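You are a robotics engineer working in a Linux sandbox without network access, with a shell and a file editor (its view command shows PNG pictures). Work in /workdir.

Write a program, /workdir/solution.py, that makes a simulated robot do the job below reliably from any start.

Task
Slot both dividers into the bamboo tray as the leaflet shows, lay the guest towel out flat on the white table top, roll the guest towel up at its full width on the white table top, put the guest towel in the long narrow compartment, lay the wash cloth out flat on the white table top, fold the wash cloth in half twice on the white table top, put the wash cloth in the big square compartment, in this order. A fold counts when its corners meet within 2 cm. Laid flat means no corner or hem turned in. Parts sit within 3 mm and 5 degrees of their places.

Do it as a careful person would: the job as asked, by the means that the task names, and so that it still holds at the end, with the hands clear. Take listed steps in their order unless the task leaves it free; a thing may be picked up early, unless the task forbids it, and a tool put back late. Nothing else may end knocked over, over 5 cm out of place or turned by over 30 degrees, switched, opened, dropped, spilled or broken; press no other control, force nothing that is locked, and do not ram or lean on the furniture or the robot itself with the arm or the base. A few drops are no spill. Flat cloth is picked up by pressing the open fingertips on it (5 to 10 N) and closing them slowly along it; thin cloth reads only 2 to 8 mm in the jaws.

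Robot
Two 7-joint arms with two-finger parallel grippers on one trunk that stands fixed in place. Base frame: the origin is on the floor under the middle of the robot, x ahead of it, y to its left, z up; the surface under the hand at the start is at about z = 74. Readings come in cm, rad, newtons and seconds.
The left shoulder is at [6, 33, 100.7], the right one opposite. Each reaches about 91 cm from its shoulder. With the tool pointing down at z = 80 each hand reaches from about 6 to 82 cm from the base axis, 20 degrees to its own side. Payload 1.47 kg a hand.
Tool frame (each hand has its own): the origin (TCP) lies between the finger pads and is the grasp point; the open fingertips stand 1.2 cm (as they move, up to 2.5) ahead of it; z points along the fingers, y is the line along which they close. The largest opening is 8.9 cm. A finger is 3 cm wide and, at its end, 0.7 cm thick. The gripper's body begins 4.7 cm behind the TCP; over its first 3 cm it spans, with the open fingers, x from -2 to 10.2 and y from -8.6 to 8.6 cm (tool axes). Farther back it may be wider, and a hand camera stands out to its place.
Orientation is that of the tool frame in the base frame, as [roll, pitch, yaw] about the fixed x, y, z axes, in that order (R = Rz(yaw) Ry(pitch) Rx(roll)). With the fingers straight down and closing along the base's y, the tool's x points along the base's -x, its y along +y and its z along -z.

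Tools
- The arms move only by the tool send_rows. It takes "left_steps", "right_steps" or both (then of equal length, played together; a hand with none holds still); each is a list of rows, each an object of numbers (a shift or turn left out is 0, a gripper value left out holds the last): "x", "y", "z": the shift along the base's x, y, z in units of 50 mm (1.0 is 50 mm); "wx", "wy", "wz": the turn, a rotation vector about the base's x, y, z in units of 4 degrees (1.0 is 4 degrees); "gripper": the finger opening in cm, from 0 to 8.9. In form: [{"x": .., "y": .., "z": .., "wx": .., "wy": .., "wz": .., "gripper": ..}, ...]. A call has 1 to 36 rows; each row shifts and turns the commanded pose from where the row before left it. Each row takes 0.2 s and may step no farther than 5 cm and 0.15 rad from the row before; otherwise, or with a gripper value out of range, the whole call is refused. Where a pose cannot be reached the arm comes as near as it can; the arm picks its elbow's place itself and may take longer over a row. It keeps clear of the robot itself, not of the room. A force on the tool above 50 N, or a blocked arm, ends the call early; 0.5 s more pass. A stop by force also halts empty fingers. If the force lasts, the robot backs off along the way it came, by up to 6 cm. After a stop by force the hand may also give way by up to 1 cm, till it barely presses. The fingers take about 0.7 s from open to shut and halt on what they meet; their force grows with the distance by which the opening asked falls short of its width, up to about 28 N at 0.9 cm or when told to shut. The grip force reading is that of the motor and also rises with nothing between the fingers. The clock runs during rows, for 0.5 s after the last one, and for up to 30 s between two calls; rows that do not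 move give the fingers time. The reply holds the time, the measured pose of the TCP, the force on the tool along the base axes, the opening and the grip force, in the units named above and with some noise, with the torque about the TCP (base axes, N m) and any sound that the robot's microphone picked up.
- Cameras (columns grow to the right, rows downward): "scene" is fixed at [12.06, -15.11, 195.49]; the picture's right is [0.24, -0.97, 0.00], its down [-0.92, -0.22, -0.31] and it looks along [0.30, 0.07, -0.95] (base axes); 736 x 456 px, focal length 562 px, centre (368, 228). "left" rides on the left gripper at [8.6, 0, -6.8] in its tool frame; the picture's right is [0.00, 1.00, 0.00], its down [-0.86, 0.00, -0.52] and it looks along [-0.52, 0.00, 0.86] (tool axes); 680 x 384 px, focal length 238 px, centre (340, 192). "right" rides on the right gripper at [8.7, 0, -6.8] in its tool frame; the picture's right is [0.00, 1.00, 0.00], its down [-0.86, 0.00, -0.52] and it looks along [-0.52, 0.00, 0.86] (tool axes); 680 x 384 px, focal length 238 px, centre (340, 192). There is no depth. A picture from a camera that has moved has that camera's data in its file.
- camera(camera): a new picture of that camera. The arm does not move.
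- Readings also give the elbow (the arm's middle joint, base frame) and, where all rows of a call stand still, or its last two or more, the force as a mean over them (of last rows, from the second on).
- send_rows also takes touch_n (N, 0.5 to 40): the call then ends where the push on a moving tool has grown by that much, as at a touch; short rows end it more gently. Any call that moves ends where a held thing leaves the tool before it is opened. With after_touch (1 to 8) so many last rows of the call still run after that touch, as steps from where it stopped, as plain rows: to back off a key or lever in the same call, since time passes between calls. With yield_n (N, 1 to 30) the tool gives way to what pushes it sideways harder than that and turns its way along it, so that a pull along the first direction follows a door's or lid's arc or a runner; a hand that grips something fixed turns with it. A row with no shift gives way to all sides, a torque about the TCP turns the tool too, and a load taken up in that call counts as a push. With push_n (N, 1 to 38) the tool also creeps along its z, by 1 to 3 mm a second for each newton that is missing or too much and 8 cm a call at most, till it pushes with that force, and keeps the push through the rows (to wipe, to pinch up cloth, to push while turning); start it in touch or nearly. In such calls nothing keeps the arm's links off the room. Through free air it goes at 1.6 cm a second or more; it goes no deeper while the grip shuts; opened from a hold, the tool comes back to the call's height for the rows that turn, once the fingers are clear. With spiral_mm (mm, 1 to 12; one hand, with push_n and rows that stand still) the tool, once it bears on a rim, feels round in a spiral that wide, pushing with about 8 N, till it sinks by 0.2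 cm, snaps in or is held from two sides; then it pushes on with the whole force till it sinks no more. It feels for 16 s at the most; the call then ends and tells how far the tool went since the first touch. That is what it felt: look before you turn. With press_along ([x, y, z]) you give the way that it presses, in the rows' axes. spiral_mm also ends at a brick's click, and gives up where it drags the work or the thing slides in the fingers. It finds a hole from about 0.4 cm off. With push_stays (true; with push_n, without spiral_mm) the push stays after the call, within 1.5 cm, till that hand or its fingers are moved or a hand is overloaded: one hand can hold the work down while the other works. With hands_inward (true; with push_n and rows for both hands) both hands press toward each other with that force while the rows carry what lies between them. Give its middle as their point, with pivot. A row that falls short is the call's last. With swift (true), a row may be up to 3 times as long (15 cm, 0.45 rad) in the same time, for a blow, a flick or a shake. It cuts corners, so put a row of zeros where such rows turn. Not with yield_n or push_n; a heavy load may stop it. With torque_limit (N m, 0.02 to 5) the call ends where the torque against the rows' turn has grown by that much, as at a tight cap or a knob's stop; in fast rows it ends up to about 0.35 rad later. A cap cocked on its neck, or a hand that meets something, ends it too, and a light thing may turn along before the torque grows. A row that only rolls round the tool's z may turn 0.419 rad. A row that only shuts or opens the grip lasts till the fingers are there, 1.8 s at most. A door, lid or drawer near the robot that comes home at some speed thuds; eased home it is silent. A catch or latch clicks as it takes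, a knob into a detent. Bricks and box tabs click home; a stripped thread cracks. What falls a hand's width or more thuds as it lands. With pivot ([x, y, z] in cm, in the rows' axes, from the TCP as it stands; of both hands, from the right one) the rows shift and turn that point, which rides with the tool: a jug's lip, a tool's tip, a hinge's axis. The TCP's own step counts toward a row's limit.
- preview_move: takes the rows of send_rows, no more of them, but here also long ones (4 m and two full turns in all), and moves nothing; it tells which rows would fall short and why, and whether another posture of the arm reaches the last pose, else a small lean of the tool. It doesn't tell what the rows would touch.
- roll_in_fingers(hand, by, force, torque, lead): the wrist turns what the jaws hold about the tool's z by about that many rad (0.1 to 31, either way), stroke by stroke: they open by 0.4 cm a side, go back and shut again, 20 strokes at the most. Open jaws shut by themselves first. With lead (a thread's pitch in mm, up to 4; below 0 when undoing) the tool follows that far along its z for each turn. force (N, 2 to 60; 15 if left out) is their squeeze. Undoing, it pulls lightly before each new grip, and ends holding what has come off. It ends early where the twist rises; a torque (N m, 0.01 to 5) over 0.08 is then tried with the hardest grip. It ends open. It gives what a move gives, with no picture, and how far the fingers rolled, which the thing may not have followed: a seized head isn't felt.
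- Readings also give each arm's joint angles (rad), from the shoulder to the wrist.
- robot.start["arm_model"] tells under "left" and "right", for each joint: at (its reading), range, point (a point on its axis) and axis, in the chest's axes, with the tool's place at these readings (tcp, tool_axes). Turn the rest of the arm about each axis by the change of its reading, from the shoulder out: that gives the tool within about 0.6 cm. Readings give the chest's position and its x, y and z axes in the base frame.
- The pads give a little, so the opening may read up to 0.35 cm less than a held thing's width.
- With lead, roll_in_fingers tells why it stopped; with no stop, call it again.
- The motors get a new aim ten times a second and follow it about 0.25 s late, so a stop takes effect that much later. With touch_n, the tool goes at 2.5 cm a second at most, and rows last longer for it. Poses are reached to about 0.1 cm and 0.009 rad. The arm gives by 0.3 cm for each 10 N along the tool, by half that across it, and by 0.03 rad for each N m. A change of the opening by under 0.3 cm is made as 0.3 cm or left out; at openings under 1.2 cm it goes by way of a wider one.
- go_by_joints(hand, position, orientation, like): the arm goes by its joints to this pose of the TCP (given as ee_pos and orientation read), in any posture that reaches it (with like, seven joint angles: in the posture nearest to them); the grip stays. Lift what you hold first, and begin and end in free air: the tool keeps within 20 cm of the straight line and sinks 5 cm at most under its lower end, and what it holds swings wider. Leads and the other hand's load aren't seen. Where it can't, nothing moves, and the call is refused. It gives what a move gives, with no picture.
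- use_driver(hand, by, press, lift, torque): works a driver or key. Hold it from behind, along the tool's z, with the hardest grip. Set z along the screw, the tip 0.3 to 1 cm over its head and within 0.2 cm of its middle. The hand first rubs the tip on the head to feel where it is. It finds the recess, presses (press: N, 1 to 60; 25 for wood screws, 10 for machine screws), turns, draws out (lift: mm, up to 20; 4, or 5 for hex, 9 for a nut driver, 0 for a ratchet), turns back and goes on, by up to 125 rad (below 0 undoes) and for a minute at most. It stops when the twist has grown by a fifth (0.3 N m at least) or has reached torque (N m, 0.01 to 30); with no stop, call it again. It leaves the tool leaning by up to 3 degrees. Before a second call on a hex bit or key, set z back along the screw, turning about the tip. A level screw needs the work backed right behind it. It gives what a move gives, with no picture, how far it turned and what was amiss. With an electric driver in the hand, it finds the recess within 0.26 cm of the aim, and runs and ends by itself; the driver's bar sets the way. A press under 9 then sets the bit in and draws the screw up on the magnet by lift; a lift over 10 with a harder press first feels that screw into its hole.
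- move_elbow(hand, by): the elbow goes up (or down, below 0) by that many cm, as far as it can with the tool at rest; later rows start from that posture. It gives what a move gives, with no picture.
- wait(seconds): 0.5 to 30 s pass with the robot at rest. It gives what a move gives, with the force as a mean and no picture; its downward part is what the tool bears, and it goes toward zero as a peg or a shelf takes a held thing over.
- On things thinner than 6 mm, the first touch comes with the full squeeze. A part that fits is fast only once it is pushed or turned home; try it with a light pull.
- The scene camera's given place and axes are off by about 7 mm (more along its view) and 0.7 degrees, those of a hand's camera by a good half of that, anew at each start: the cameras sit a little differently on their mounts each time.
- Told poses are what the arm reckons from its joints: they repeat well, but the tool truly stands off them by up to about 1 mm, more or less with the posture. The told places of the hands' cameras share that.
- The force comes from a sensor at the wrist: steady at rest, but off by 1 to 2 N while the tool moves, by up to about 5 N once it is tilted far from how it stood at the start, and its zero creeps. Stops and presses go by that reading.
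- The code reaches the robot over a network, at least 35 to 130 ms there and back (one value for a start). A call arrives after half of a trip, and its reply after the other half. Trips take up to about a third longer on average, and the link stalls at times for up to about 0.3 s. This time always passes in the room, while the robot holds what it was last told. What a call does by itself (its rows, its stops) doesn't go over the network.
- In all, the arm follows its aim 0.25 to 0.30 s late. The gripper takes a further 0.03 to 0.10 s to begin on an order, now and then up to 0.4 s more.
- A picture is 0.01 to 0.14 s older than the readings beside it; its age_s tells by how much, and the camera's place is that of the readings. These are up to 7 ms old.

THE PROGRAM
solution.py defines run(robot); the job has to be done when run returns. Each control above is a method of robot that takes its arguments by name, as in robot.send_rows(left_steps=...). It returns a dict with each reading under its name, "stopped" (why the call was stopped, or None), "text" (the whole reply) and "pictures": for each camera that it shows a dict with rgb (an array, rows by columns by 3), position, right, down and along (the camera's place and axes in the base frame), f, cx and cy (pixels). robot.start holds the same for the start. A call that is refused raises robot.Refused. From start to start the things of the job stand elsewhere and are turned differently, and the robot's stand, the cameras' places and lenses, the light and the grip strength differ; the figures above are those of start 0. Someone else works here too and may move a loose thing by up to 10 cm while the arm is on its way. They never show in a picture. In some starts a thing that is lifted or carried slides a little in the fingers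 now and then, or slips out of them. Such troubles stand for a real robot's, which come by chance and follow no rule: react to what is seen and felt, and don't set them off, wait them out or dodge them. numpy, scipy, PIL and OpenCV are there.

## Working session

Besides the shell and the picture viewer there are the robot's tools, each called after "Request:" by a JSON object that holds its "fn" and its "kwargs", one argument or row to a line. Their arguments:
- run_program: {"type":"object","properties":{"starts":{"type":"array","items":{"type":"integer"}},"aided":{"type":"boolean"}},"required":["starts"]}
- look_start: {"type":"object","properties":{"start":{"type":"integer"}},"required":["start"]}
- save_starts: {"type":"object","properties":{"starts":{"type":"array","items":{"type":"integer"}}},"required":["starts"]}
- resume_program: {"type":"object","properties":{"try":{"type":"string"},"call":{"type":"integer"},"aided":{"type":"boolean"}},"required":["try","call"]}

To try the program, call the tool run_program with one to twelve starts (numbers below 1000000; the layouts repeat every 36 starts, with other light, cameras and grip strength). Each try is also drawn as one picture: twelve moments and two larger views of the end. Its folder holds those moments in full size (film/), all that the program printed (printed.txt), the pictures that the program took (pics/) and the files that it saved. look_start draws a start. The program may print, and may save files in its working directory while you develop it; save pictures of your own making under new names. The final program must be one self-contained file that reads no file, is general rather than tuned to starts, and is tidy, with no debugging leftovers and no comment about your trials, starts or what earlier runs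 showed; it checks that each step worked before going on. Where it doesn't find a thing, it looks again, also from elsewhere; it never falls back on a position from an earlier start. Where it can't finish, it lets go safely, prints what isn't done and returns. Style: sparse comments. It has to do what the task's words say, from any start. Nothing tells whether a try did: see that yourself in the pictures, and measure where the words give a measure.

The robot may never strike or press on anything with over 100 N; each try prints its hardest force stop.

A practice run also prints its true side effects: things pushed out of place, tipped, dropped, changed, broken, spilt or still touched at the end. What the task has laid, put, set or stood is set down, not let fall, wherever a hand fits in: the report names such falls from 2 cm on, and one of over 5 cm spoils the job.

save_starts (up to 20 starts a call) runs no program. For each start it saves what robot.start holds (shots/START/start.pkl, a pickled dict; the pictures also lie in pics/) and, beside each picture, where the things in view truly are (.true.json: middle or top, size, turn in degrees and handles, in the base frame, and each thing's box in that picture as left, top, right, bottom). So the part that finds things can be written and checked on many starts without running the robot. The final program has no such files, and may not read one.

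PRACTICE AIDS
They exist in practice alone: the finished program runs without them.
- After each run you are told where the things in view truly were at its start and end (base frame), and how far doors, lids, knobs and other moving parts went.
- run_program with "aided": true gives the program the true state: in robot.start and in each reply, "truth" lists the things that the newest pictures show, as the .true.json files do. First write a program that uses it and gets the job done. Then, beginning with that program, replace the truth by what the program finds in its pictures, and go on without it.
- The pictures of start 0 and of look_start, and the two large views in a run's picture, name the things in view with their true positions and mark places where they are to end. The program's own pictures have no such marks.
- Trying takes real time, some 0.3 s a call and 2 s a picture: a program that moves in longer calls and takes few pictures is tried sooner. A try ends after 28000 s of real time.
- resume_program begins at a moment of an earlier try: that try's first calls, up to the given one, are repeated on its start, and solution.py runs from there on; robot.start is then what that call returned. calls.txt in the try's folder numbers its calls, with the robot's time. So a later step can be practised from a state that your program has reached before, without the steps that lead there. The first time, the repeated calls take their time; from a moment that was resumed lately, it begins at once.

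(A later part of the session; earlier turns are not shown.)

View /workdir/dev/m1.png

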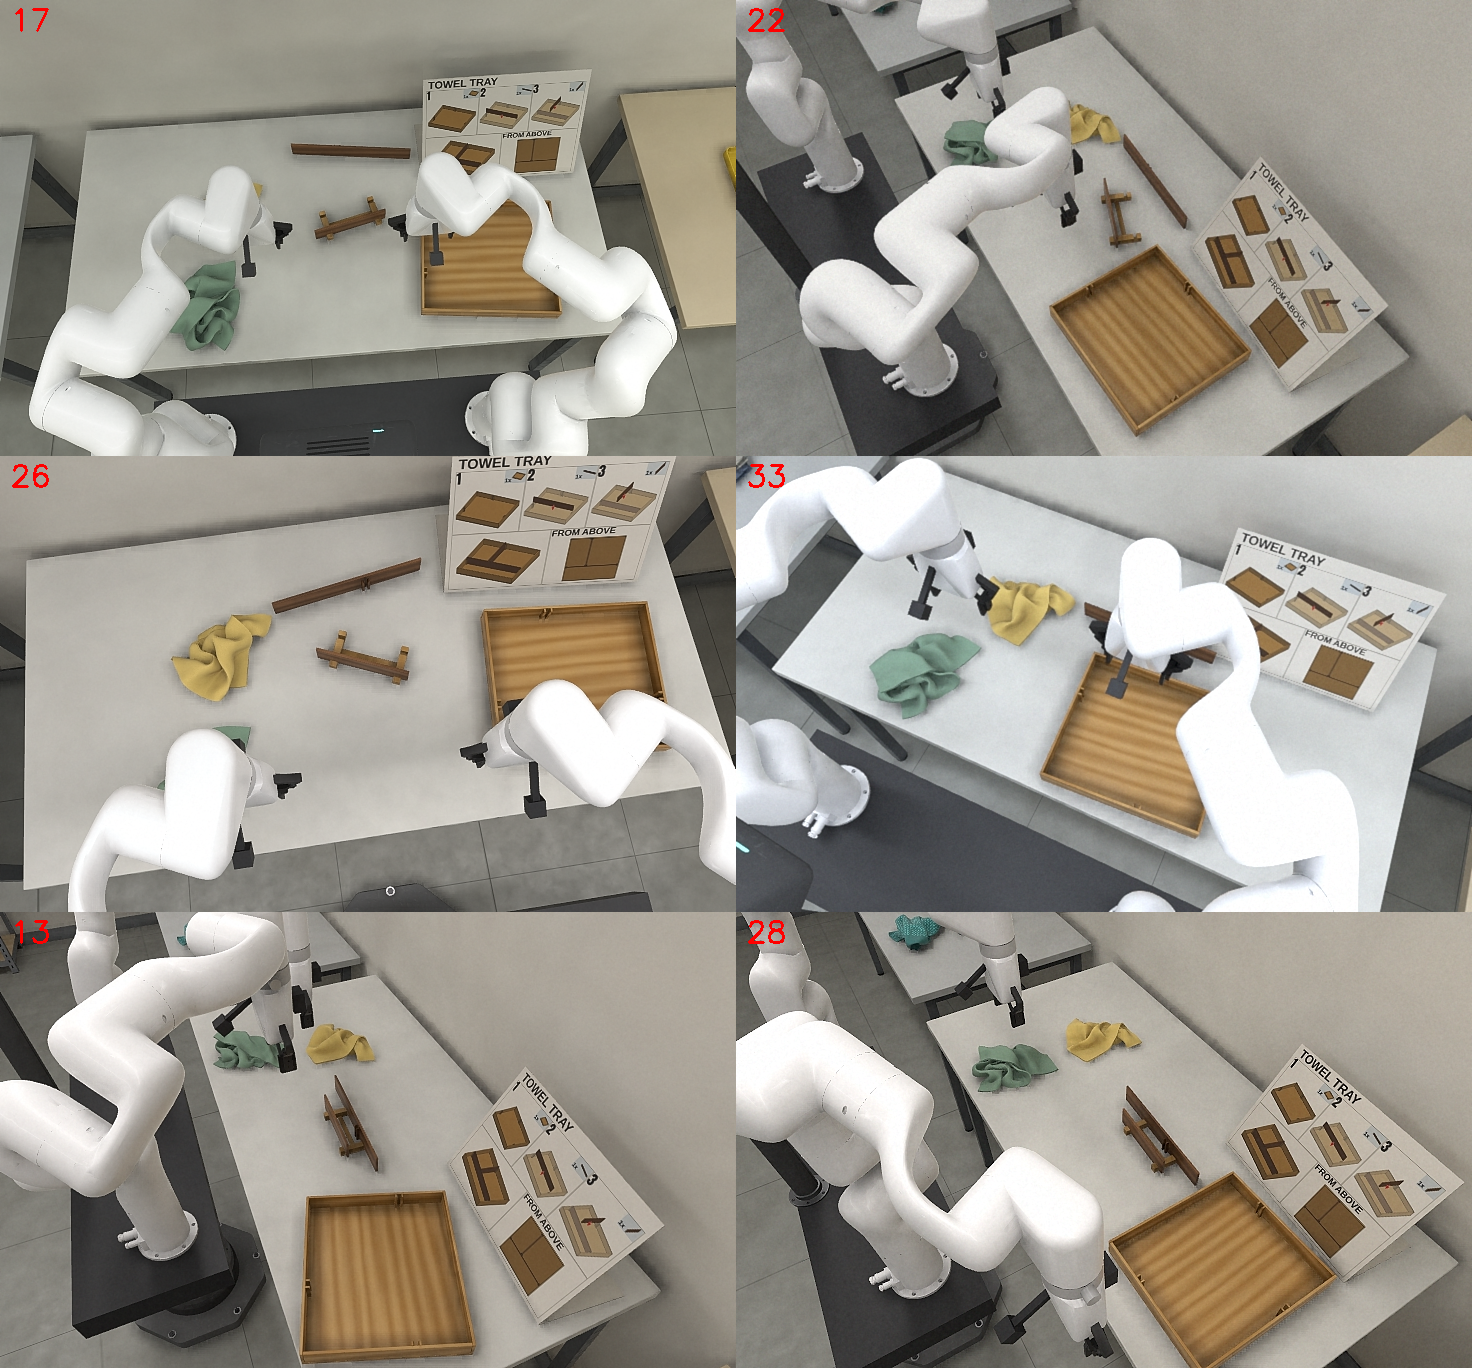

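```bash
cd /workdir; python3 -c "
import pickle,cv2,numpy as np,json
from PIL import Image
a=pickle.load(open('shots/26/start.pkl','rb'))['pictures']['scene']['rgb'][0:150,430:680]
b=pickle.load(open('shots/2/start.pkl','rb'))['pictures']['scene']['rgb'][150:450,250:650]
Image.fromarray(np.vstack([cv2.resize(a,(1200,720),interpolation=cv2.INTER_CUBIC),cv2.resize(b,(1200,900),interpolation=cv2.INTER_CUBIC)])).save('dev/a.png')
for s in range(36):
    T={}
    for c in ['left','right','scene']:
        for t in json.load(open(f'shots/{s}/pics/000_{c}.true.json'))['things']: T[t['name']]=t
    o=[]
    for n in ['guest towel','wash cloth']:
        t=T[n]; c=np.array(t['own_corners'])
        o.append((t['lies_open'],t['top_z'],np.round([np.linalg.norm(c[i,:2]-c[(i+1)%4,:2]) for i in range(4)]).tolist(), round(np.degrees(np.arctan2(*(c[2,:2]-c[0,:2])[::-1])))))
    print(s,o)
"
```

```text
0 [(0.29, 79.8, [15.0, 9.0, 25.0, 7.0], -16), (0.32, 79.4, [14.0, 10.0, 19.0, 18.0], 94)]
1 [(0.28, 80.1, [13.0, 11.0, 24.0, 8.0], -8), (0.33, 79.5, [14.0, 9.0, 21.0, 18.0], 82)]
2 [(0.28, 79.8, [13.0, 13.0, 25.0, 8.0], -13), (0.34, 80.0, [14.0, 10.0, 21.0, 18.0], 126)]
3 [(0.28, 80.0, [11.0, 14.0, 25.0, 8.0], -12), (0.34, 79.3, [14.0, 9.0, 20.0, 19.0], 110)]
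4 [(0.28, 79.9, [15.0, 10.0, 24.0, 7.0], -15), (0.32, 79.8, [14.0, 9.0, 21.0, 18.0], 94)]
5 [(0.29, 79.6, [15.0, 10.0, 25.0, 7.0], -15), (0.33, 80.8, [14.0, 9.0, 20.0, 19.0], 120)]
6 [(0.29, 79.7, [16.0, 10.0, 25.0, 8.0], -16), (0.29, 79.8, [14.0, 9.0, 18.0, 16.0], 118)]
7 [(0.27, 79.8, [12.0, 13.0, 25.0, 7.0], -9), (0.31, 79.8, [14.0, 10.0, 19.0, 17.0], 118)]
8 [(0.29, 79.7, [13.0, 13.0, 25.0, 7.0], -12), (0.33, 79.6, [14.0, 9.0, 21.0, 18.0], 97)]
9 [(0.28, 80.0, [16.0, 9.0, 25.0, 8.0], -13), (0.28, 79.8, [14.0, 8.0, 17.0, 16.0], 116)]
10 [(0.28, 79.9, [14.0, 10.0, 23.0, 10.0], -21), (0.29, 80.5, [14.0, 8.0, 17.0, 16.0], 106)]
11 [(0.28, 79.3, [14.0, 11.0, 25.0, 9.0], -11), (0.3, 79.5, [14.0, 8.0, 19.0, 18.0], 104)]
12 [(0.28, 79.6, [13.0, 14.0, 25.0, 7.0], -10), (0.3, 80.0, [14.0, 8.0, 18.0, 16.0], 116)]
13 [(0.29, 79.8, [15.0, 9.0, 25.0, 6.0], -28), (0.33, 79.5, [14.0, 10.0, 20.0, 18.0], 108)]
14 [(0.29, 79.7, [14.0, 11.0, 25.0, 6.0], -16), (0.31, 79.6, [13.0, 9.0, 18.0, 16.0], 114)]
15 [(0.29, 79.7, [16.0, 9.0, 25.0, 7.0], -16), (0.32, 79.6, [14.0, 9.0, 20.0, 19.0], 84)]
16 [(0.29, 79.7, [16.0, 10.0, 25.0, 7.0], -14), (0.34, 79.7, [13.0, 10.0, 21.0, 18.0], 94)]
17 [(0.29, 79.6, [15.0, 9.0, 24.0, 9.0], -6), (0.29, 80.1, [14.0, 9.0, 18.0, 16.0], 110)]
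18 [(0.29, 79.8, [12.0, 13.0, 24.0, 6.0], -16), (0.33, 79.4, [14.0, 9.0, 20.0, 18.0], 84)]
19 [(0.29, 80.1, [15.0, 9.0, 24.0, 8.0], -11), (0.3, 79.5, [14.0, 9.0, 19.0, 18.0], 108)]
20 [(0.29, 79.5, [16.0, 10.0, 26.0, 8.0], -11), (0.33, 79.7, [14.0, 9.0, 21.0, 17.0], 125)]
21 [(0.27, 79.9, [12.0, 12.0, 25.0, 8.0], -13), (0.29, 80.1, [14.0, 9.0, 18.0, 16.0], 109)]
22 [(0.28, 79.7, [12.0, 14.0, 25.0, 7.0], -12), (0.32, 79.6, [14.0, 10.0, 19.0, 18.0], 107)]
23 [(0.29, 79.7, [15.0, 10.0, 24.0, 7.0], -15), (0.33, 79.8, [14.0, 9.0, 20.0, 18.0], 98)]
24 [(0.28, 79.9, [11.0, 14.0, 25.0, 8.0], -12), (0.33, 79.5, [14.0, 10.0, 20.0, 17.0], 106)]
25 [(0.29, 79.7, [14.0, 12.0, 25.0, 8.0], -15), (0.29, 80.8, [15.0, 8.0, 17.0, 16.0], 105)]
26 [(0.28, 79.7, [13.0, 12.0, 24.0, 6.0], -20), (0.3, 80.2, [14.0, 8.0, 17.0, 16.0], 107)]
27 [(0.29, 79.7, [13.0, 12.0, 25.0, 7.0], -18), (0.33, 79.6, [14.0, 9.0, 21.0, 17.0], 98)]
28 [(0.28, 79.9, [15.0, 9.0, 23.0, 9.0], -10), (0.33, 79.9, [14.0, 9.0, 20.0, 19.0], 123)]
29 [(0.28, 79.7, [12.0, 11.0, 25.0, 7.0], -26), (0.32, 79.6, [13.0, 9.0, 19.0, 19.0], 110)]
30 [(0.28, 80.0, [11.0, 13.0, 24.0, 7.0], -11), (0.32, 79.3, [14.0, 9.0, 20.0, 18.0], 94)]
31 [(0.27, 79.7, [15.0, 11.0, 25.0, 7.0], -11), (0.31, 79.7, [14.0, 10.0, 18.0, 17.0], 109)]
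32 [(0.27, 79.7, [15.0, 11.0, 25.0, 7.0], -11), (0.34, 79.6, [13.0, 8.0, 21.0, 18.0], 111)]
33 [(0.29, 79.7, [15.0, 10.0, 24.0, 6.0], -17), (0.32, 79.8, [13.0, 10.0, 21.0, 18.0], 97)]
34 [(0.29, 79.7, [13.0, 11.0, 24.0, 7.0], -16), (0.3, 79.9, [14.0, 10.0, 18.0, 18.0], 86)]
35 [(0.29, 79.7, [15.0, 11.0, 25.0, 7.0], -15), (0.33, 79.8, [14.0, 9.0, 21.0, 17.0], 126)]
```

View /workdir/dev/a.png

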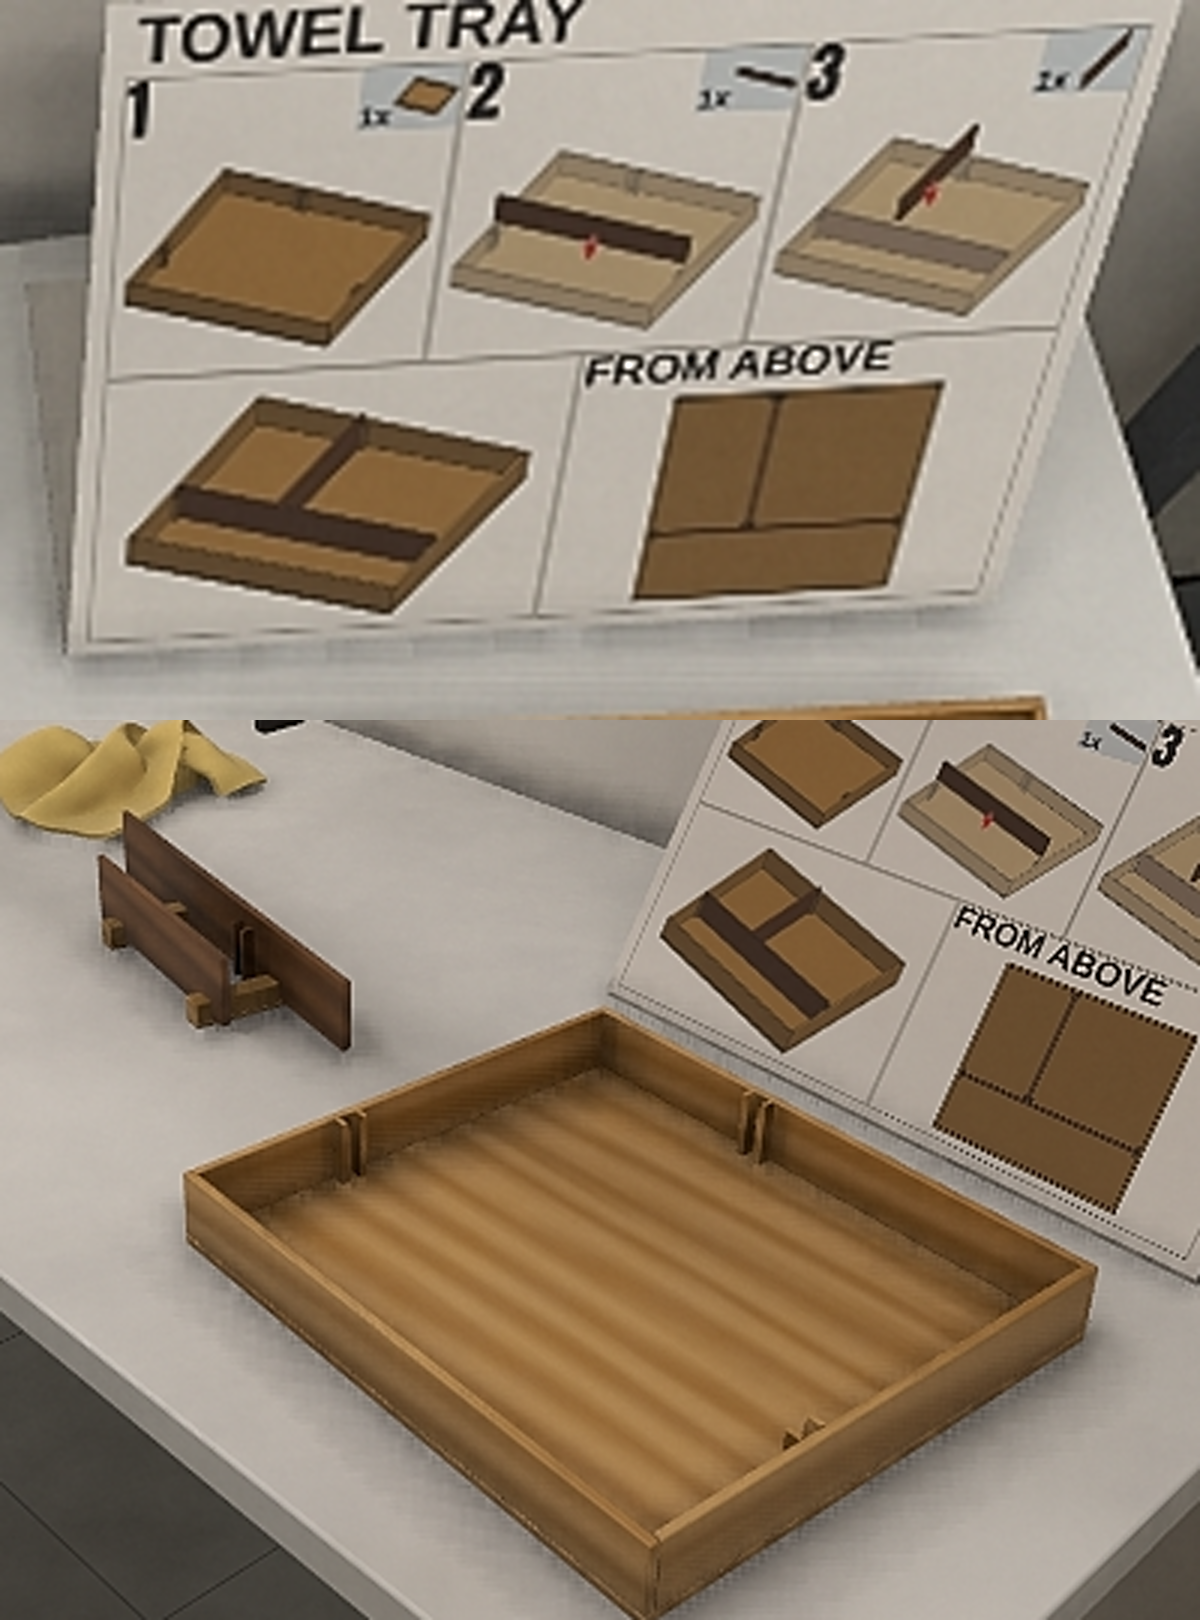

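```bash
cd /workdir; cat > solution.py <<'E'
import os, sys, time, numpy as np
from scipy.spatial.transform import Rotation as Rot

def run(robot):
    print(os.getcwd(), os.listdir('.'), sys.version, os.path.exists('/workdir/dev'), os.cpu_count())
    print(dir(robot))
    T={t['name']:t for t in robot.start['truth']} if isinstance(robot.start['truth'],list) else robot.start['truth']
    print(T)
    t0=time.time()
    def row(d): return dict(x=d[0]/5,y=d[1]/5,z=d[2]/5)
    r=robot.start
    dl=np.array([45,30,100])-r['left_ee_pos']; dr=np.array([52,-47,98])-r['right_ee_pos']
    r=robot.send_rows(left_steps=[row(dl/8)]*8,right_steps=[row(dr/8)]*8)
    print(time.time()-t0, r['text'], r.keys(), r['pictures'].keys())
    r=robot.camera(camera='right'); print(time.time()-t0, r['text'], r.keys())
    r=robot.camera(camera='left'); print(time.time()-t0)
    r=robot.wait(seconds=10); print(time.time()-t0, r['text'])
    r=robot.preview_move(right_steps=[dict(x=20)]); print(r['text'],r.keys())
    r=robot.send_rows(right_steps=[row(np.array([10,40,-8])/10)]*10); print(time.time()-t0)
    r=robot.camera(camera='right'); print(time.time()-t0)
    r=robot.camera(camera='scene'); print(time.time()-t0)
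E
```

```text
(no output)
```

Request:
{"fn": "run_program", "kwargs": {
  "starts": [0],
  "aided": true
}}

```text
start 0: the program ran to its end; ended at 17 s after 8 calls; force stops 0; side effects: none; picture: runs/003_start0/film.png
truly, at the start (base frame, cm): bamboo tray middle [51.0, -46.8, 76.2], turned 173.0 degrees; long divider middle [62.0, -7.1, 76.9], turned -108.0 degrees; short divider middle [57.7, -5.6, 76.9], turned -108.0 degrees; guest towel middle [42.9, 31.3, 76.1], its own corners [[31.7, 27.8, 74.5], [45.3, 20.8, 76.9], [54.7, 21.0, 74.8], [34.2, 34.5, 78.6]], 29% lying open; white table top top [64.0, -5.0, 74.0], turned -90.0 degrees; long narrow compartment top [61.0, -47.9, 74.6], turned 173.0 degrees; wash cloth middle [69.7, 21.9, 76.0], its own corners [[74.3, 9.0, 74.3], [72.3, 23.0, 74.3], [72.8, 32.5, 74.3], [59.4, 19.0, 74.8]], 32% lying open; big square compartment top [46.8, -39.7, 74.6], turned 173.0 degrees; divider rack middle [59.8, -7.1, 74.9], turned -108.0 degrees; leaflet middle [84.8, -44.9, 87.3], turned -91.0 degrees
truly, at the end (base frame, cm): bamboo tray middle [51.0, -46.8, 76.2], turned 173.0 degrees; long divider middle [62.0, -7.1, 76.9], turned -108.0 degrees; short divider middle [57.7, -5.6, 76.9], turned -108.0 degrees; guest towel middle [42.9, 31.3, 76.1], its own corners [[31.7, 27.8, 74.5], [45.3, 20.8, 76.9], [54.7, 21.0, 74.8], [34.2, 34.5, 78.6]], 29% lying open; white table top top [64.0, -5.0, 74.0], turned -90.0 degrees; wash cloth middle [69.7, 21.9, 76.0], its own corners [[74.3, 9.0, 74.3], [72.3, 23.0, 74.3], [72.8, 32.5, 74.3], [59.4, 19.0, 74.8]], 32% lying open; big square compartment top [46.8, -39.7, 74.6], turned 173.0 degrees; divider rack middle [59.8, -7.1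, 74.9], turned -108.0 degrees; leaflet middle [84.8, -44.9, 87.3], turned -91.0 degrees
eft_orientation: [-3.141, 0.0, -3.142]
left_force: [-0.1, -0.2, -0.1]
left_wrist_torque: [0.02, -0.01, -0.01]
left_grip_width: 8.88
left_grasp_force: 0.1
left_joint angles: [0.742, -0.349, -0.59, 2.232, -0.204, 1.21, -2.887]
left_elbow: [3.6, 39.11, 129.7]
right_ee_pos: [52.04, -47.01, 97.98]
right_orientation: [3.14, 0.0, -3.141]
right_force: [-0.1, -0.3, 0.1]
right_wrist_torque: [0.03, -0.01, -0.01]
right_grip_width: 8.88
right_grasp_force: 0.1
right_joint angles: [1.485, -0.691, -1.459, 1.922, -0.702, 1.37, -2.916]
right_elbow: [9.62, -51.58, 123.58]
left joints allow a turn about the tool's z of: [0.175, -6.109]
right joints allow a turn about the tool's z of: [6.283, -0.349]
chest position: [0.0, -0.01, 100.69]
chest axes: [[1.0, 0.0, 0.0], [0.0, 1.0, 0.0001], [0.0, -0.0001, 1.0]] dict_keys(['stopped', 'text', 't', 'left_ee_pos', 'left_orientation', 'left_force', 'left_wrist_torque', 'left_grip_width', 'left_grasp_force', 'left_joint angles', 'left_elbow', 'right_ee_pos', 'right_orientation', 'right_force', 'right_wrist_torque', 'right_grip_width', 'right_grasp_force', 'right_joint angles', 'right_elbow', "left joints allow a turn about the tool's z of", "right joints allow a turn about the tool's z of", 'chest position', 'chest axes', 'truth', 'pictures']) dict_keys([])
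3.0631673336029053 taken dict_keys(['stopped', 'text', 'taken', 'truth', 'pictures'])
3.844191074371338
9.242452621459961 t: 13.2
left_ee_pos: [44.95, 30.04, 100.01]
left_orientation: [-3.141, 0.0, -3.142]
left_force: [0.0, -0.1, -0.2]
left_mean force: [0.01, -0.12, -0.18]
left_wrist_torque: [0.01, 0.0, -0.01]
left_grip_width: 8.88
left_grasp_force: 0.1
left_joint angles: [0.742, -0.349, -0.59, 2.234, -0.204, 1.21, -2.887]
left_elbow: [3.6, 39.11, 129.7]
right_ee_pos: [52.02, -46.98, 97.97]
right_orientation: [3.141, 0.0, -3.141]
right_force: [0.0, 0.2, -0.1]
right_mean force: [-0.09, 0.07, 0.11]
right_wrist_torque: [-0.03, 0.0, -0.01]
right_grip_width: 8.88
right_grasp_force: 0.0
right_joint angles: [1.484, -0.691, -1.457, 1.923, -0.702, 1.37, -2.915]
right_elbow: [9.61, -51.58, 123.69]
chest position: [0.0, 0.0, 100.69]
chest axes: [[1.0, 0.0, 0.0], [0.0, 1.0, 0.0], [0.0, 0.0, 1.0]]
right hand would fall short: row 1 (row 1: joint 7 at its end (1 is at the shoulder); short by 79.2 cm and 0.0 rad; no clear posture reaches the last pose from here) dict_keys(['stopped', 'text', 'right hand would fall short', 'truth', 'pictures'])
12.15194320678711
12.903579473495483
13.709293127059937
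```

```bash
cd /workdir; ls -R runs/003_start0; head -c 2500 runs/003_start0/printed.txt; cat runs/003_start0/calls.txt; cat runs/003_start0/pics/*right.json
```

```text
runs/003_start0:
calls.txt
film
film.png
pics
printed.txt
solution.py

runs/003_start0/film:
00_0s.png
01_0s.png
02_13s.png
03_13s.png
04_13s.png
05_13s.png
06_17s.png
07_17s.png
08_17s.png
09_17s.png
10_17s.png
11_17s.png

runs/003_start0/pics:
000_left.json
000_left.png
000_right.json
000_right.png
000_scene.json
000_scene.png
002_right.json
002_right.png
003_left.json
003_left.png
008_right.json
008_right.png
009_scene.json
009_scene.png
/workdir/runs/003_start0 ['.link', 'solution.py', 'printed.txt', 'pics'] 3.13.15 (main, Aug  5 2026, 12:25:43) [GCC 15.3.0] True 2
['Refused', '__class__', '__delattr__', '__dict__', '__dir__', '__doc__', '__eq__', '__firstlineno__', '__format__', '__ge__', '__getattr__', '__getattribute__', '__getstate__', '__gt__', '__hash__', '__init__', '__init_subclass__', '__le__', '__lt__', '__module__', '__ne__', '__new__', '__reduce__', '__reduce_ex__', '__repr__', '__setattr__', '__sizeof__', '__static_attributes__', '__str__', '__subclasshook__', '__weakref__', '_answer', '_n', 'start']
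{'bamboo tray': {'name': 'bamboo tray', 'centre': [51.0, -46.8, 76.2], 'size': [30.8, 34.2, 4.5], 'yaw': 173.0, 'tilt': 0, 'foot_top_z': [74.0, 78.5]}, 'long divider': {'name': 'long divider', 'centre': [62.0, -7.1, 76.9], 'size': [32.8, 1.4, 5.0], 'yaw': -108.0, 'tilt': 0, 'foot_top_z': [74.4, 79.4]}, 'short divider': {'name': 'short divider', 'centre': [57.7, -5.6, 76.9], 'size': [19.3, 0.6, 5.0], 'yaw': -108.0, 'tilt': 0, 'foot_top_z': [74.4, 79.4]}, 'guest towel': {'name': 'guest towel', 'centre': [42.9, 31.3, 76.1], 'corners': [[55.5, 27.5, 74.6], [41.1, 42.5, 74.8], [31.7, 27.8, 74.5], [54.7, 21.0, 74.8]], 'top_z': 79.8, 'own_corners': [[31.7, 27.8, 74.5], [45.3, 20.8, 76.9], [54.7, 21.0, 74.8], [34.2, 34.5, 78.6]], 'lies_open': 0.29}, 'white table top': {'name': 'white table top', 'top': [64.0, -5.0, 74.0], 'size': [138.0, 68.0], 'yaw': -90.0}, 'long narrow compartment': {'name': 'long narrow compartment', 'top': [61.0, -47.9, 74.6], 'size': [9.5, 33.0], 'yaw': 173.0}, 'wash cloth': {'name': 'wash cloth', 'centre': [69.7, 21.9, 76.0], 'corners': [[74.3, 9.0, 74.3], [72.8, 32.5, 74.3], [60.7, 26.7, 75.3], [59.4, 19.0, 74.8]], 'top_z': 79.4, 'own_corners': [[74.3, 9.0, 74.3], [72.3, 23.0, 74.3], [72.8, 32.5, 74.3], [59.4, 19.0, 74.8]], 'lies_open': 0.32}, 'big square compartment': {'name': 'big square compartment', 'top': [46.8, -39.7, 74.6], 'size': [19.5, 20.0], 'yaw': 173.0}, 'divider rack': {'name': 'divider rack', 'centre': [59.8, -7.1, 74.9], 'size': [15.1, 8.0, 1.8], 'yaw': -108.0, 'tilt': 0, 'foot_top_z': [74.0, 75.8]}, 'leaflet': {'name': 'leaflet', 'centre': [84.8, -44.9, 87.3], 'size': [42.0, 19.3, 26.5], 'yaw': -91.0, 'tilt': 0, 'foot_top_z': [74.0, 100.5]}}
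2.3061344623565674 t: 2.4
left_ee_pos: [44.95, 30.01, 100.02]
left_orientation: [-3.141, 0.0, -3.142]
left_force: [-0.1, -0.2, -0.1]
left_wrist_torque: [0.02, -0.01, -0.01]
left_grip_width: 8.88
left_grasp_fo1 2.4 s send_rows
2 2.5 s camera
3 2.6 s camera
4 13.2 s wait
5 13.2 s preview_move
6 16.7 s send_rows
7 16.8 s camera
8 16.9 s camera
{"position": [38.97, -28.89, 106.61], "right": [0.0015, 1.0, -0.0005], "down": [0.8555, -0.001, 0.5178], "along": [0.5178, -0.0012, -0.8555], "f": 238.4, "cx": 340.0, "cy": 192.0, "age_s": 0.029}{"position": [43.31, -47.09, 104.68], "right": [0.0021, 1.0, 0.0001], "down": [0.8556, -0.0018, 0.5176], "along": [0.5176, -0.001, -0.8556], "f": 238.4, "cx": 340.0, "cy": 192.0, "age_s": 0.034}{"position": [53.35, -7.16, 96.78], "right": [0.0014, 1.0, -0.0005], "down": [0.8555, -0.0009, 0.5178], "along": [0.5178, -0.0012, -0.8555], "f": 238.4, "cx": 340.0, "cy": 192.0, "age_s": 0.033}
```

View /workdir/runs/003_start0/film.png

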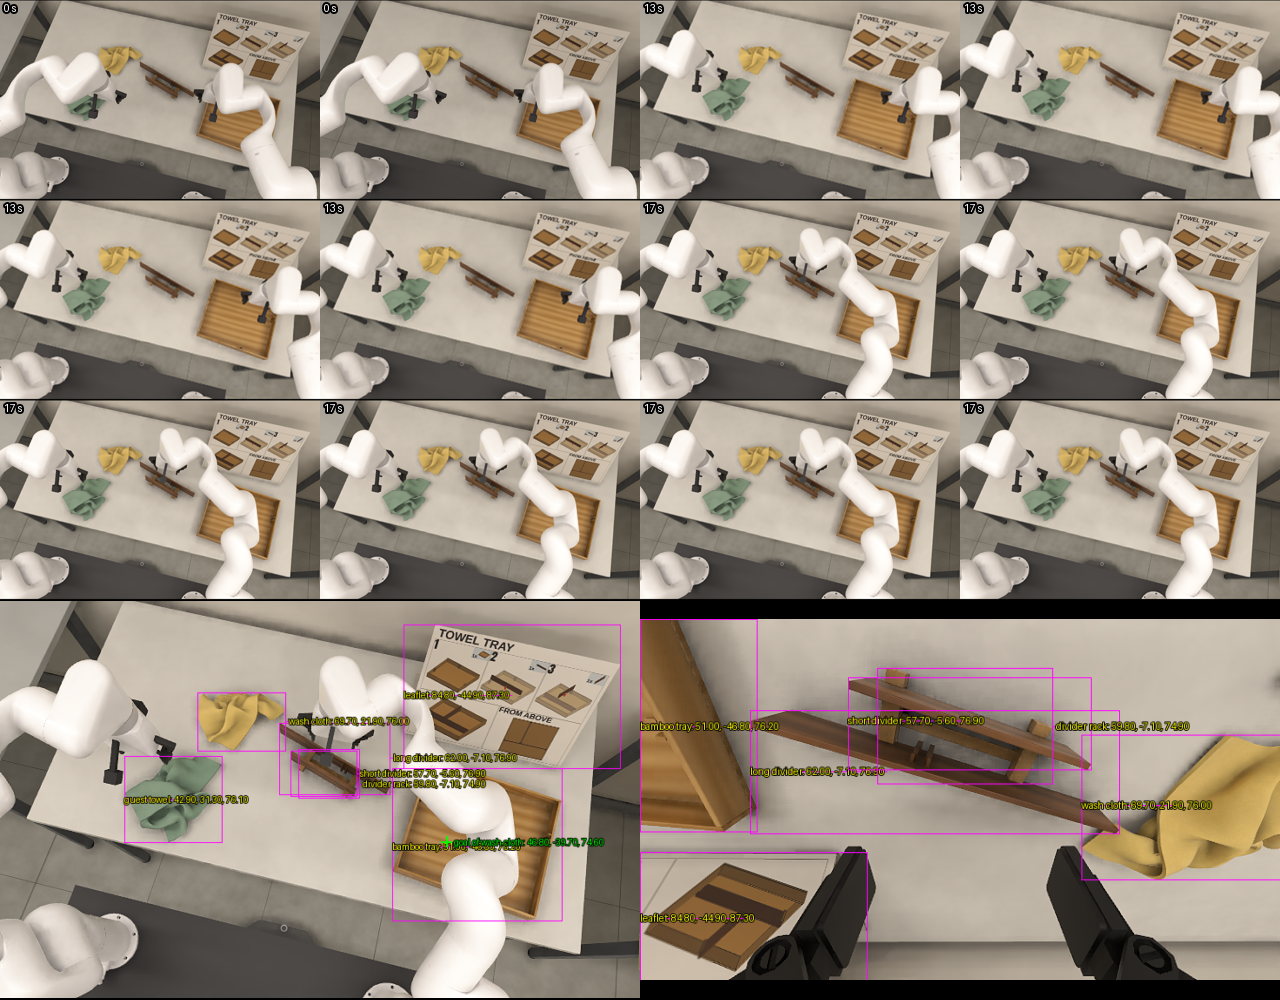

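```bash
cd /workdir; mkdir -p src; cat > src/core.py <<'E'
import math

import cv2
import numpy as np
from scipy import ndimage, optimize
from scipy.spatial.transform import Rotation

HANDS = ("left", "right")
UP = np.array([0.0, 0.0, 1.0])
OPEN = 8.9


class Failed(Exception):
    pass


# ---------------------------------------------------------------- geometry

def vec(*v):
    return np.array(v, float)


def unit(v):
    v = np.asarray(v, float)
    return v / max(np.linalg.norm(v), 1e-9)


def norm(v):
    return float(np.linalg.norm(v))


def heading(a):
    return vec(math.cos(a), math.sin(a))


def angle(v):
    return math.atan2(v[1], v[0])


def perp(v):
    return vec(-v[1], v[0])


def wrap(a, period=2 * math.pi):
    return (a + period / 2) % period - period / 2


def at(xy, z):
    return vec(xy[0], xy[1], z)


def turn(rotvec):
    return Rotation.from_rotvec(rotvec).as_matrix()


def rotvec(R):
    return Rotation.from_matrix(R).as_rotvec()


def down(yaw, lean=None):
    """Fingers down, camera toward `yaw`; `lean` tips the fingers that way by its length in rad."""
    c, s = math.cos(yaw), math.sin(yaw)
    R = np.array([[c, s, 0], [s, -c, 0], [0, 0, -1.0]])
    return R if lean is None else turn(vec(lean[1], -lean[0], 0)) @ R


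def split(R):
    """The (yaw, lean) that `down` turns into R."""
    z = R[:, 2]
    lean = unit(z[:2]) * math.acos(np.clip(-z[2], -1, 1))
    return angle((turn(vec(-lean[1], lean[0], 0)) @ R)[:, 0]), lean


def project(pic, pts):
    d = np.asarray(pts, float) - pic["position"]
    depth = np.maximum(d @ pic["along"], 1e-3)
    return np.stack([pic["cx"] + pic["f"] * (d @ pic["right"]) / depth,
                     pic["cy"] + pic["f"] * (d @ pic["down"]) / depth], -1) - 0.5


def rays(pic, px):
    px = np.asarray(px, float) + 0.5
    return (pic["along"] + (px[..., :1] - pic["cx"]) / pic["f"] * pic["right"]
            + (px[..., 1:] - pic["cy"]) / pic["f"] * pic["down"])


def on_plane(pic, px, z):
    d = rays(pic, px)
    return pic["position"] + d * ((z - pic["position"][2]) / np.minimum(d[..., 2:], -1e-3))


# ---------------------------------------------------------------- arms

def axis_turn(a, q):
    K = np.array([[0, -a[2], a[1]], [a[2], 0, -a[0]], [-a[1], a[0], 0]])
    return np.eye(3) + math.sin(q) * K + (1 - math.cos(q)) * K @ K


class Kinematics:
    def __init__(self, model, chest):
        self.q0 = np.array(model["at"])
        self.low, self.high = np.array(model["range"]).T
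        self.points = np.array(model["point"]) + chest
        self.axes = np.array([unit(a) for a in model["axis"]])
        self.tcp = np.array(model["tcp"]) + chest
        self.tool = Rotation.from_matrix(np.array(model["tool_axes"]).T).as_matrix()
        self.shoulder = self.points[0]
        wrist = self.points[5]
        self.arm = norm(self.points[3] - self.shoulder) + norm(wrist - self.points[3])
        offset = self.tcp - wrist
        self.along = float(offset @ self.tool[:, 2])
        self.aside = math.sqrt(max(norm(offset) ** 2 - self.along ** 2, 0))

    def forward(self, q):
        R, t, points, axes = np.eye(3), np.zeros(3), [], []
        for p, a, dq in zip(self.points, self.axes, q - self.q0):
            points.append(R @ p + t)
            axes.append(R @ a)
            step = axis_turn(a, dq)
            t = t + R @ (p - step @ p)
            R = R @ step
        return R @ self.tcp + t, R @ self.tool, np.array(points), np.array(axes)

    def slack(self, p, R):
        """How much farther the arm could stretch at this pose."""
        v = p - R[:, 2] * self.along - self.shoulder
        axial = float(v @ R[:, 2])
        radial = math.sqrt(max(v @ v - axial ** 2, 0))
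        return self.arm - math.hypot(axial, radial - self.aside)
E
python3 - <<'E'
import sys; sys.path.insert(0,'/workdir/src')
from core import *
import pickle
d=pickle.load(open('/workdir/shots/0/start.pkl','rb'))
for h in HANDS:
    k=Kinematics(d['arm_model'][h],np.array(d['chest position']))
    print(k.arm,k.along,k.aside,k.forward(k.q0)[:2], k.slack(vec(77,-28,80),down(0)))
print(k.forward(np.array([1.485, -0.691, -1.459, 1.922, -0.702, 1.37, -2.916]))[:2])
print(down(math.pi), split(down(1,vec(.2,.3))), down(0,vec(.3,0))[:,2])
E
```

```text
64.88119689129785 24.678561447894694 7.596525841625633 (array([ 37.48,  11.4 , 107.04]), array([[-9.99999875e-01, -4.99999915e-04, -7.49999809e-08],
       [-4.99999915e-04,  9.99999830e-01,  2.99999949e-04],
       [-7.49999808e-08,  2.99999949e-04, -9.99999955e-01]])) -21.220265270478976
64.87930287056291 24.684092394072795 7.599900175717956 (array([ 47.71, -28.82,  99.88]), array([[-9.99999830e-01,  2.99949943e-04,  5.00029905e-04],
       [ 3.00049943e-04,  9.99999935e-01,  1.99924962e-04],
       [-4.99969905e-04,  2.00074962e-04, -9.99999855e-01]])) 1.1780256446597548
(array([ 52.05376825, -47.01423982,  97.97542147]), array([[-9.99999347e-01,  5.10524606e-04,  1.02205025e-03],
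       [ 5.11134842e-04,  9.99999691e-01,  5.96898457e-04],
       [-1.02174520e-03,  5.97420473e-04, -9.99999300e-01]]))
[[-1.0000000e+00  1.2246468e-16  0.0000000e+00]
 [ 1.2246468e-16  1.0000000e+00  0.0000000e+00]
 [ 0.0000000e+00  0.0000000e+00 -1.0000000e+00]] (0.9999999999999999, array([0.2, 0.3])) [ 0.29552021  0.         -0.95533649]
```

```bash
cd /workdir; cat >> src/core.py <<'E'


class Rig:
    """Both arms. A pose is [x, y, z, yaw, lean x, lean y, opening]."""

    def __init__(self, robot):
        self.robot = robot
        self.now = robot.start
        chest = np.array(self.now["chest position"])
        self.arms = {h: Kinematics(self.now["arm_model"][h], chest) for h in HANDS}
        self.grip = {h: min(self.now[h + "_grip_width"], OPEN) for h in HANDS}

    def tool(self, hand):
        return (np.array(self.now[hand + "_ee_pos"], float),
                Rotation.from_euler("xyz", self.now[hand + "_orientation"]).as_matrix())

    def bearing(self, hand, p):
        """The yaw at which the last joint stands near its middle."""
        return angle(np.asarray(p)[:2] - self.arms[hand].shoulder[:2]) + (0.2 if hand == "right" else -0.2)

    def pose(self, hand):
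        p, R = self.tool(hand)
        yaw, lean = split(R)
        q7 = self.now[hand + "_joint angles"][6]
        guess = self.bearing(hand, p) + (q7 if hand == "left" else -q7)
        return vec(*p, guess + wrap(yaw - guess), *lean, self.grip[hand])

    def width(self, hand):
        return self.now[hand + "_grip_width"]

    def force(self, hand):
        return np.array(self.now[hand + "_force"], float)

    def take(self, reply):
        self.now = {**self.now, **reply}
        return reply

    def rows(self, paths, speed):
        last = {h: self.pose(h) for h in paths}
        rows = {h: [] for h in paths}
        for k in range(len(next(iter(paths.values())))):
            count = 1
            for h in paths:
                d = paths[h][k] - last[h]
                count = max(count, norm(d[:3]) / min(speed * 0.2, 4.9),
                            (abs(d[3]) + norm(d[4:6])) / min(0.145, 0.03 + speed * 0.012))
            count = math.ceil(count - 1e-6)
            for h in paths:
                a, b = last[h], np.asarray(paths[h][k], float)
                for i in range(count):
                    u, v = a + (b - a) * i / count, a + (b - a) * (i + 1) / count
                    w = rotvec(down(v[3], v[4:6]) @ down(u[3], u[4:6]).T) / math.radians(4)
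                    d = (v - u)[:3] / 5
                    rows[h].append(dict(zip(("x", "y", "z", "wx", "wy", "wz", "gripper"),
                                            map(float, (*d, *w, np.clip(v[6], 0, OPEN))))))
                last[h] = b
        return rows

    def send(self, rows, **options):
        for k in range(0, len(next(iter(rows.values()))), 36):
            reply = self.take(self.robot.send_rows(**{h + "_steps": r[k:k + 36] for h, r in rows.items()}, **options))
            for h, r in rows.items():
                self.grip[h] = r[k:k + 36][-1].get("gripper", self.grip[h])
            if reply["stopped"]:
                break
        return reply["stopped"]

    def move(self, paths, speed=22, **options):
        paths = {h: np.atleast_2d(np.asarray(p, float)) for h, p in paths.items()}
        return self.send(self.rows(paths, speed), **options)

    def picture(self, camera):
        return self.take(self.robot.camera(camera=camera))["pictures"][camera]


def pose(p, yaw, lean=(0, 0), grip=OPEN):
    return vec(*p, yaw, *lean, grip)


def moved(P, dx=0.0, dy=0.0, dz=0.0, grip=None):
    Q = P + vec(dx, dy, dz, 0, 0, 0, 0)
    if grip is not None:
        Q[6] = grip
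    return Q
E
cat > dev/dv.py <<'E'
import sys; sys.path.insert(0,'/workdir/src')
from core import *
import pickle, time
from PIL import Image
np.set_printoptions(precision=2,suppress=True,linewidth=160)
def truth(rig):
    return {t['name']:t for t in rig.now.get('truth',[])}
def ortho(pic,x0,x1,y0,y1,z=74.2,s=10):
    xs=x1-(np.arange(int((x1-x0)*s))+.5)/s; ys=y1-(np.arange(int((y1-y0)*s))+.5)/s
    P=np.stack([*np.meshgrid(xs,ys,indexing='ij'),np.full((len(xs),len(ys)),z)],-1)
    uv=project(pic,P).astype(np.float32)
    return cv2.remap(pic['rgb'],uv[...,0],uv[...,1],cv2.INTER_CUBIC)
_n=[0]
def snap(rig,cam,tag='',names=('guest towel','wash cloth'),quiet=False):
    pic=rig.picture(cam); T=truth(rig)
    _n[0]+=1
    im=pic['rgb'].copy()
    for n in names:
        if n in T:
            for i,c in enumerate(T[n]['own_corners']):
                u=project(pic,vec(*c)); 
                if np.abs(u).max()<3000: cv2.circle(im,tuple(int(v) for v in u),2,(255,0,0),-1); cv2.putText(im,str(i),(int(u[0])+3,int(u[1])),0,.4,(255,0,0),1)
    cv2.putText(im,f'{_n[0]} {tag}',(5,20),0,.7,(0,0,255),2)
    Image.fromarray(im).save(f's{_n[0]:02d}.png')
    pickle.dump(dict(pic=pic,now={k:v for k,v in rig.now.items() if k!='pictures'},tag=tag,cam=cam),open(f's{_n[0]:02d}.pkl','wb'))
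    if not quiet and names[0] in T: print(_n[0],tag,{k:v for k,v in T[names[0]].items() if k not in('name','corners')})
    return pic
def st(rig,h,tag=''):
    print(tag,h,rig.pose(h),'w',rig.width(h),'F',rig.force(h),'t',rig.now['t'],rig.now['stopped'] or '')
E
cat > dev/sheet.py <<'E'
import sys,glob,os,numpy as np,cv2
# sheet.py [run|last] cols width files...
runs=sorted(glob.glob('/workdir/runs/*'),key=os.path.getmtime)
run=sorted(glob.glob('/workdir/runs/*'))[-1] if sys.argv[1]=='last' else glob.glob(f'/workdir/runs/{sys.argv[1]}*')[0]
cols=int(sys.argv[2]); w=int(sys.argv[3])
fs=[]
for p in sys.argv[4:] or ['s*.png']: fs+=sorted(glob.glob(run+'/'+p))
ims=[cv2.imread(f) for f in fs]
h=int(w*max(i.shape[0]/i.shape[1] for i in ims))
out=[]
for i in ims:
    s=w/i.shape[1]; j=cv2.resize(i,(w,int(i.shape[0]*s)),interpolation=cv2.INTER_AREA if s<1 else cv2.INTER_CUBIC)
    o=np.zeros((h,w,3),np.uint8); o[:j.shape[0]]=j[:h]; out.append(o)
while len(out)%cols: out.append(np.zeros((h,w,3),np.uint8))
cv2.imwrite('/workdir/dev/a.png',np.vstack([np.hstack(out[i:i+cols]) for i in range(0,len(out),cols)]))
print(run,len(fs))
E
cat > solution.py <<'E'
import sys; sys.path.insert(0,'/workdir/dev')
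from dv import *
def pinch(rig,h,xy,yaw,w=4.0,lean=(0,0),push=7):
    P=pose(at(xy,84),yaw,lean,w)
    rig.move({h:[moved(P,dz=6),P]}); 
    rig.move({h:moved(P,dz=-10)},touch_n=4); st(rig,h,'touch')
    rig.send({h:[dict(gripper=float(g)) for g in [w,w,*np.linspace(w,0,8),0,0]]},push_n=push); st(rig,h,'shut')
def run(robot):
    rig=Rig(robot); t0=time.time()
    rig.move({'left':pose((48,30,108),0,(.54,0)),'right':pose((45,-25,108),0,(.54,0))})
    snap(rig,'left','start')
    T=truth(rig); c=np.array(T['guest towel']['own_corners']); 
    pinch(rig,'left',c[0,:2]+vec(2.2,0.3),0)
    snap(rig,'left','pinched')
    P=rig.pose('left'); 
    rig.move({'left':[moved(P,dz=15)]},speed=12); st(rig,'left'); snap(rig,'left','up')
    rig.move({'left':[pose((42,20,120),0,(0,0),0)]},speed=15); st(rig,'left'); snap(rig,'scene','up')
    rig.move({'left':[pose((45,20,135),0,(.6,0),0)],'right':[pose((45,-20,105),1.57,(0,1.2))]},speed=15); st(rig,'left'); snap(rig,'right','up')
    snap(rig,'scene','up')
    print(time.time()-t0)
E
```

```text
(no output)
```

Request:
{"fn": "run_program", "kwargs": {
  "starts": [0],
  "aided": true
}}

```text
start 0: the program ran to its end; ended at 31 s after 13 calls; force stops 0; side effects: guest towel is still touched; picture: runs/004_start0/film.png
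truly, at the start (base frame, cm): bamboo tray middle [51.0, -46.8, 76.2], turned 173.0 degrees; long divider middle [62.0, -7.1, 76.9], turned -108.0 degrees; short divider middle [57.7, -5.6, 76.9], turned -108.0 degrees; guest towel middle [42.9, 31.3, 76.1], its own corners [[31.7, 27.8, 74.5], [45.3, 20.8, 76.9], [54.7, 21.0, 74.8], [34.2, 34.5, 78.6]], 29% lying open; white table top top [64.0, -5.0, 74.0], turned -90.0 degrees; long narrow compartment top [61.0, -47.9, 74.6], turned 173.0 degrees; wash cloth middle [69.7, 21.9, 76.0], its own corners [[74.3, 9.0, 74.3], [72.3, 23.0, 74.3], [72.8, 32.5, 74.3], [59.4, 19.0, 74.8]], 32% lying open; big square compartment top [46.8, -39.7, 74.6], turned 173.0 degrees; divider rack middle [59.8, -7.1, 74.9], turned -108.0 degrees; leaflet middle [84.8, -44.9, 87.3], turned -91.0 degrees
truly, at the end (base frame, cm): bamboo tray middle [51.0, -46.8, 76.2], turned 173.0 degrees; long divider middle [62.0, -7.1, 76.9], turned -108.0 degrees; short divider middle [57.7, -5.6, 76.9], turned -108.0 degrees; guest towel middle [49.2, 20.4, 117.5], its own corners [[44.3, 20.1, 132.2], [48.4, 15.3, 116.2], [51.6, 23.1, 95.5], [44.2, 14.1, 103.1]], 10% lying open; white table top top [64.0, -5.0, 74.0], turned -90.0 degrees; wash cloth middle [69.7, 21.9, 76.0], its own corners [[74.3, 9.0, 74.3], [72.3, 23.0, 74.3], [72.8, 32.5, 74.3], [59.4, 19.0, 74.8]], 32% lying open; big square compartment top [46.8, -39.7, 74.6], turned 173.0 degrees; divider rack middle [59.8, -7.1, 74.9], turned -108.0 degrees
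1 start {'centre': [42.9, 31.3, 76.1], 'top_z': 79.8, 'own_corners': [[31.7, 27.8, 74.5], [45.3, 20.8, 76.9], [54.7, 21.0, 74.8], [34.2, 34.5, 78.6]], 'lies_open': 0.29}
touch left [34.03 28.07 77.16  0.    0.    0.    4.  ] w 4.04 F [-0.2 -0.3  2.5] t 12.1 stopped in row 3 (left hand): the force on the tool changed by as much as was asked; the commanded pose now lies on the row's line, as far along as the tool got
shut left [34.11 28.12 77.14 -0.    0.01  0.    0.  ] w 0.84 F [-1.   0.5  7.4] t 20.5 
2 pinched {'centre': [42.9, 31.2, 76.0], 'top_z': 79.8, 'own_corners': [[32.0, 28.4, 75.1], [45.4, 20.8, 76.8], [54.7, 21.0, 74.7], [34.1, 33.7, 77.3]], 'lies_open': 0.28}
 left [33.94 28.15 91.85 -0.01  0.    0.    0.  ] w 0.8 F [-0.1 -0.2 -0.7] t 22.9 
3 up {'centre': [40.6, 29.4, 79.4], 'top_z': 91.7, 'own_corners': [[31.8, 28.4, 89.9], [34.7, 17.7, 74.6], [54.7, 22.8, 74.8], [34.6, 33.1, 84.6]], 'lies_open': 0.25}
 left [ 41.97  19.93 120.     0.    -0.     0.     0.  ] w 0.8 F [ 0.   0.  -0.8] t 26.0 
4 up {'centre': [44.8, 20.0, 101.0], 'top_z': 119.7, 'own_corners': [[39.9, 20.1, 118.1], [48.9, 14.1, 99.6], [48.3, 21.4, 79.1], [40.7, 12.9, 87.0]], 'lies_open': 0.12}
 left [ 45.03  19.99 135.03   0.     0.6    0.     0.  ] w 0.76 F [ 0.1 -0.2 -0.6] t 30.9 
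5 up {'centre': [49.3, 20.4, 117.6], 'top_z': 136.4, 'own_corners': [[44.3, 20.1, 132.2], [48.7, 15.3, 116.2], [52.0, 22.9, 95.6], [44.7, 13.9, 103.1]], 'lies_open': 0.11}
6 up {'centre': [49.2, 20.4, 117.5], 'top_z': 136.4, 'own_corners': [[44.3, 20.1, 132.2], [48.4, 15.2, 116.3], [51.7, 23.0, 95.5], [44.3, 14.1, 103.1]], 'lies_open': 0.11}
62.630900382995605
```

```bash
cd /workdir; python3 dev/sheet.py last 2 700; head -c 900 $(ls -d runs/*|tail -1)/printed.txt
```

```text
/workdir/runs/004_start0 6
1 start {'centre': [42.9, 31.3, 76.1], 'top_z': 79.8, 'own_corners': [[31.7, 27.8, 74.5], [45.3, 20.8, 76.9], [54.7, 21.0, 74.8], [34.2, 34.5, 78.6]], 'lies_open': 0.29}
touch left [34.03 28.07 77.16  0.    0.    0.    4.  ] w 4.04 F [-0.2 -0.3  2.5] t 12.1 stopped in row 3 (left hand): the force on the tool changed by as much as was asked; the commanded pose now lies on the row's line, as far along as the tool got
shut left [34.11 28.12 77.14 -0.    0.01  0.    0.  ] w 0.84 F [-1.   0.5  7.4] t 20.5 
2 pinched {'centre': [42.9, 31.2, 76.0], 'top_z': 79.8, 'own_corners': [[32.0, 28.4, 75.1], [45.4, 20.8, 76.8], [54.7, 21.0, 74.7], [34.1, 33.7, 77.3]], 'lies_open': 0.28}
 left [33.94 28.15 91.85 -0.01  0.    0.    0.  ] w 0.8 F [-0.1 -0.2 -0.7] t 22.9 
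3 up {'centre': [40.6, 29.4, 79.4], 'top_z': 91.7, 'own_corners': [[31.8, 28.4, 89.9], [34.7, 17.7, 74.6], [54.7, 22.8, 74.8], [34.6, 33.1
```

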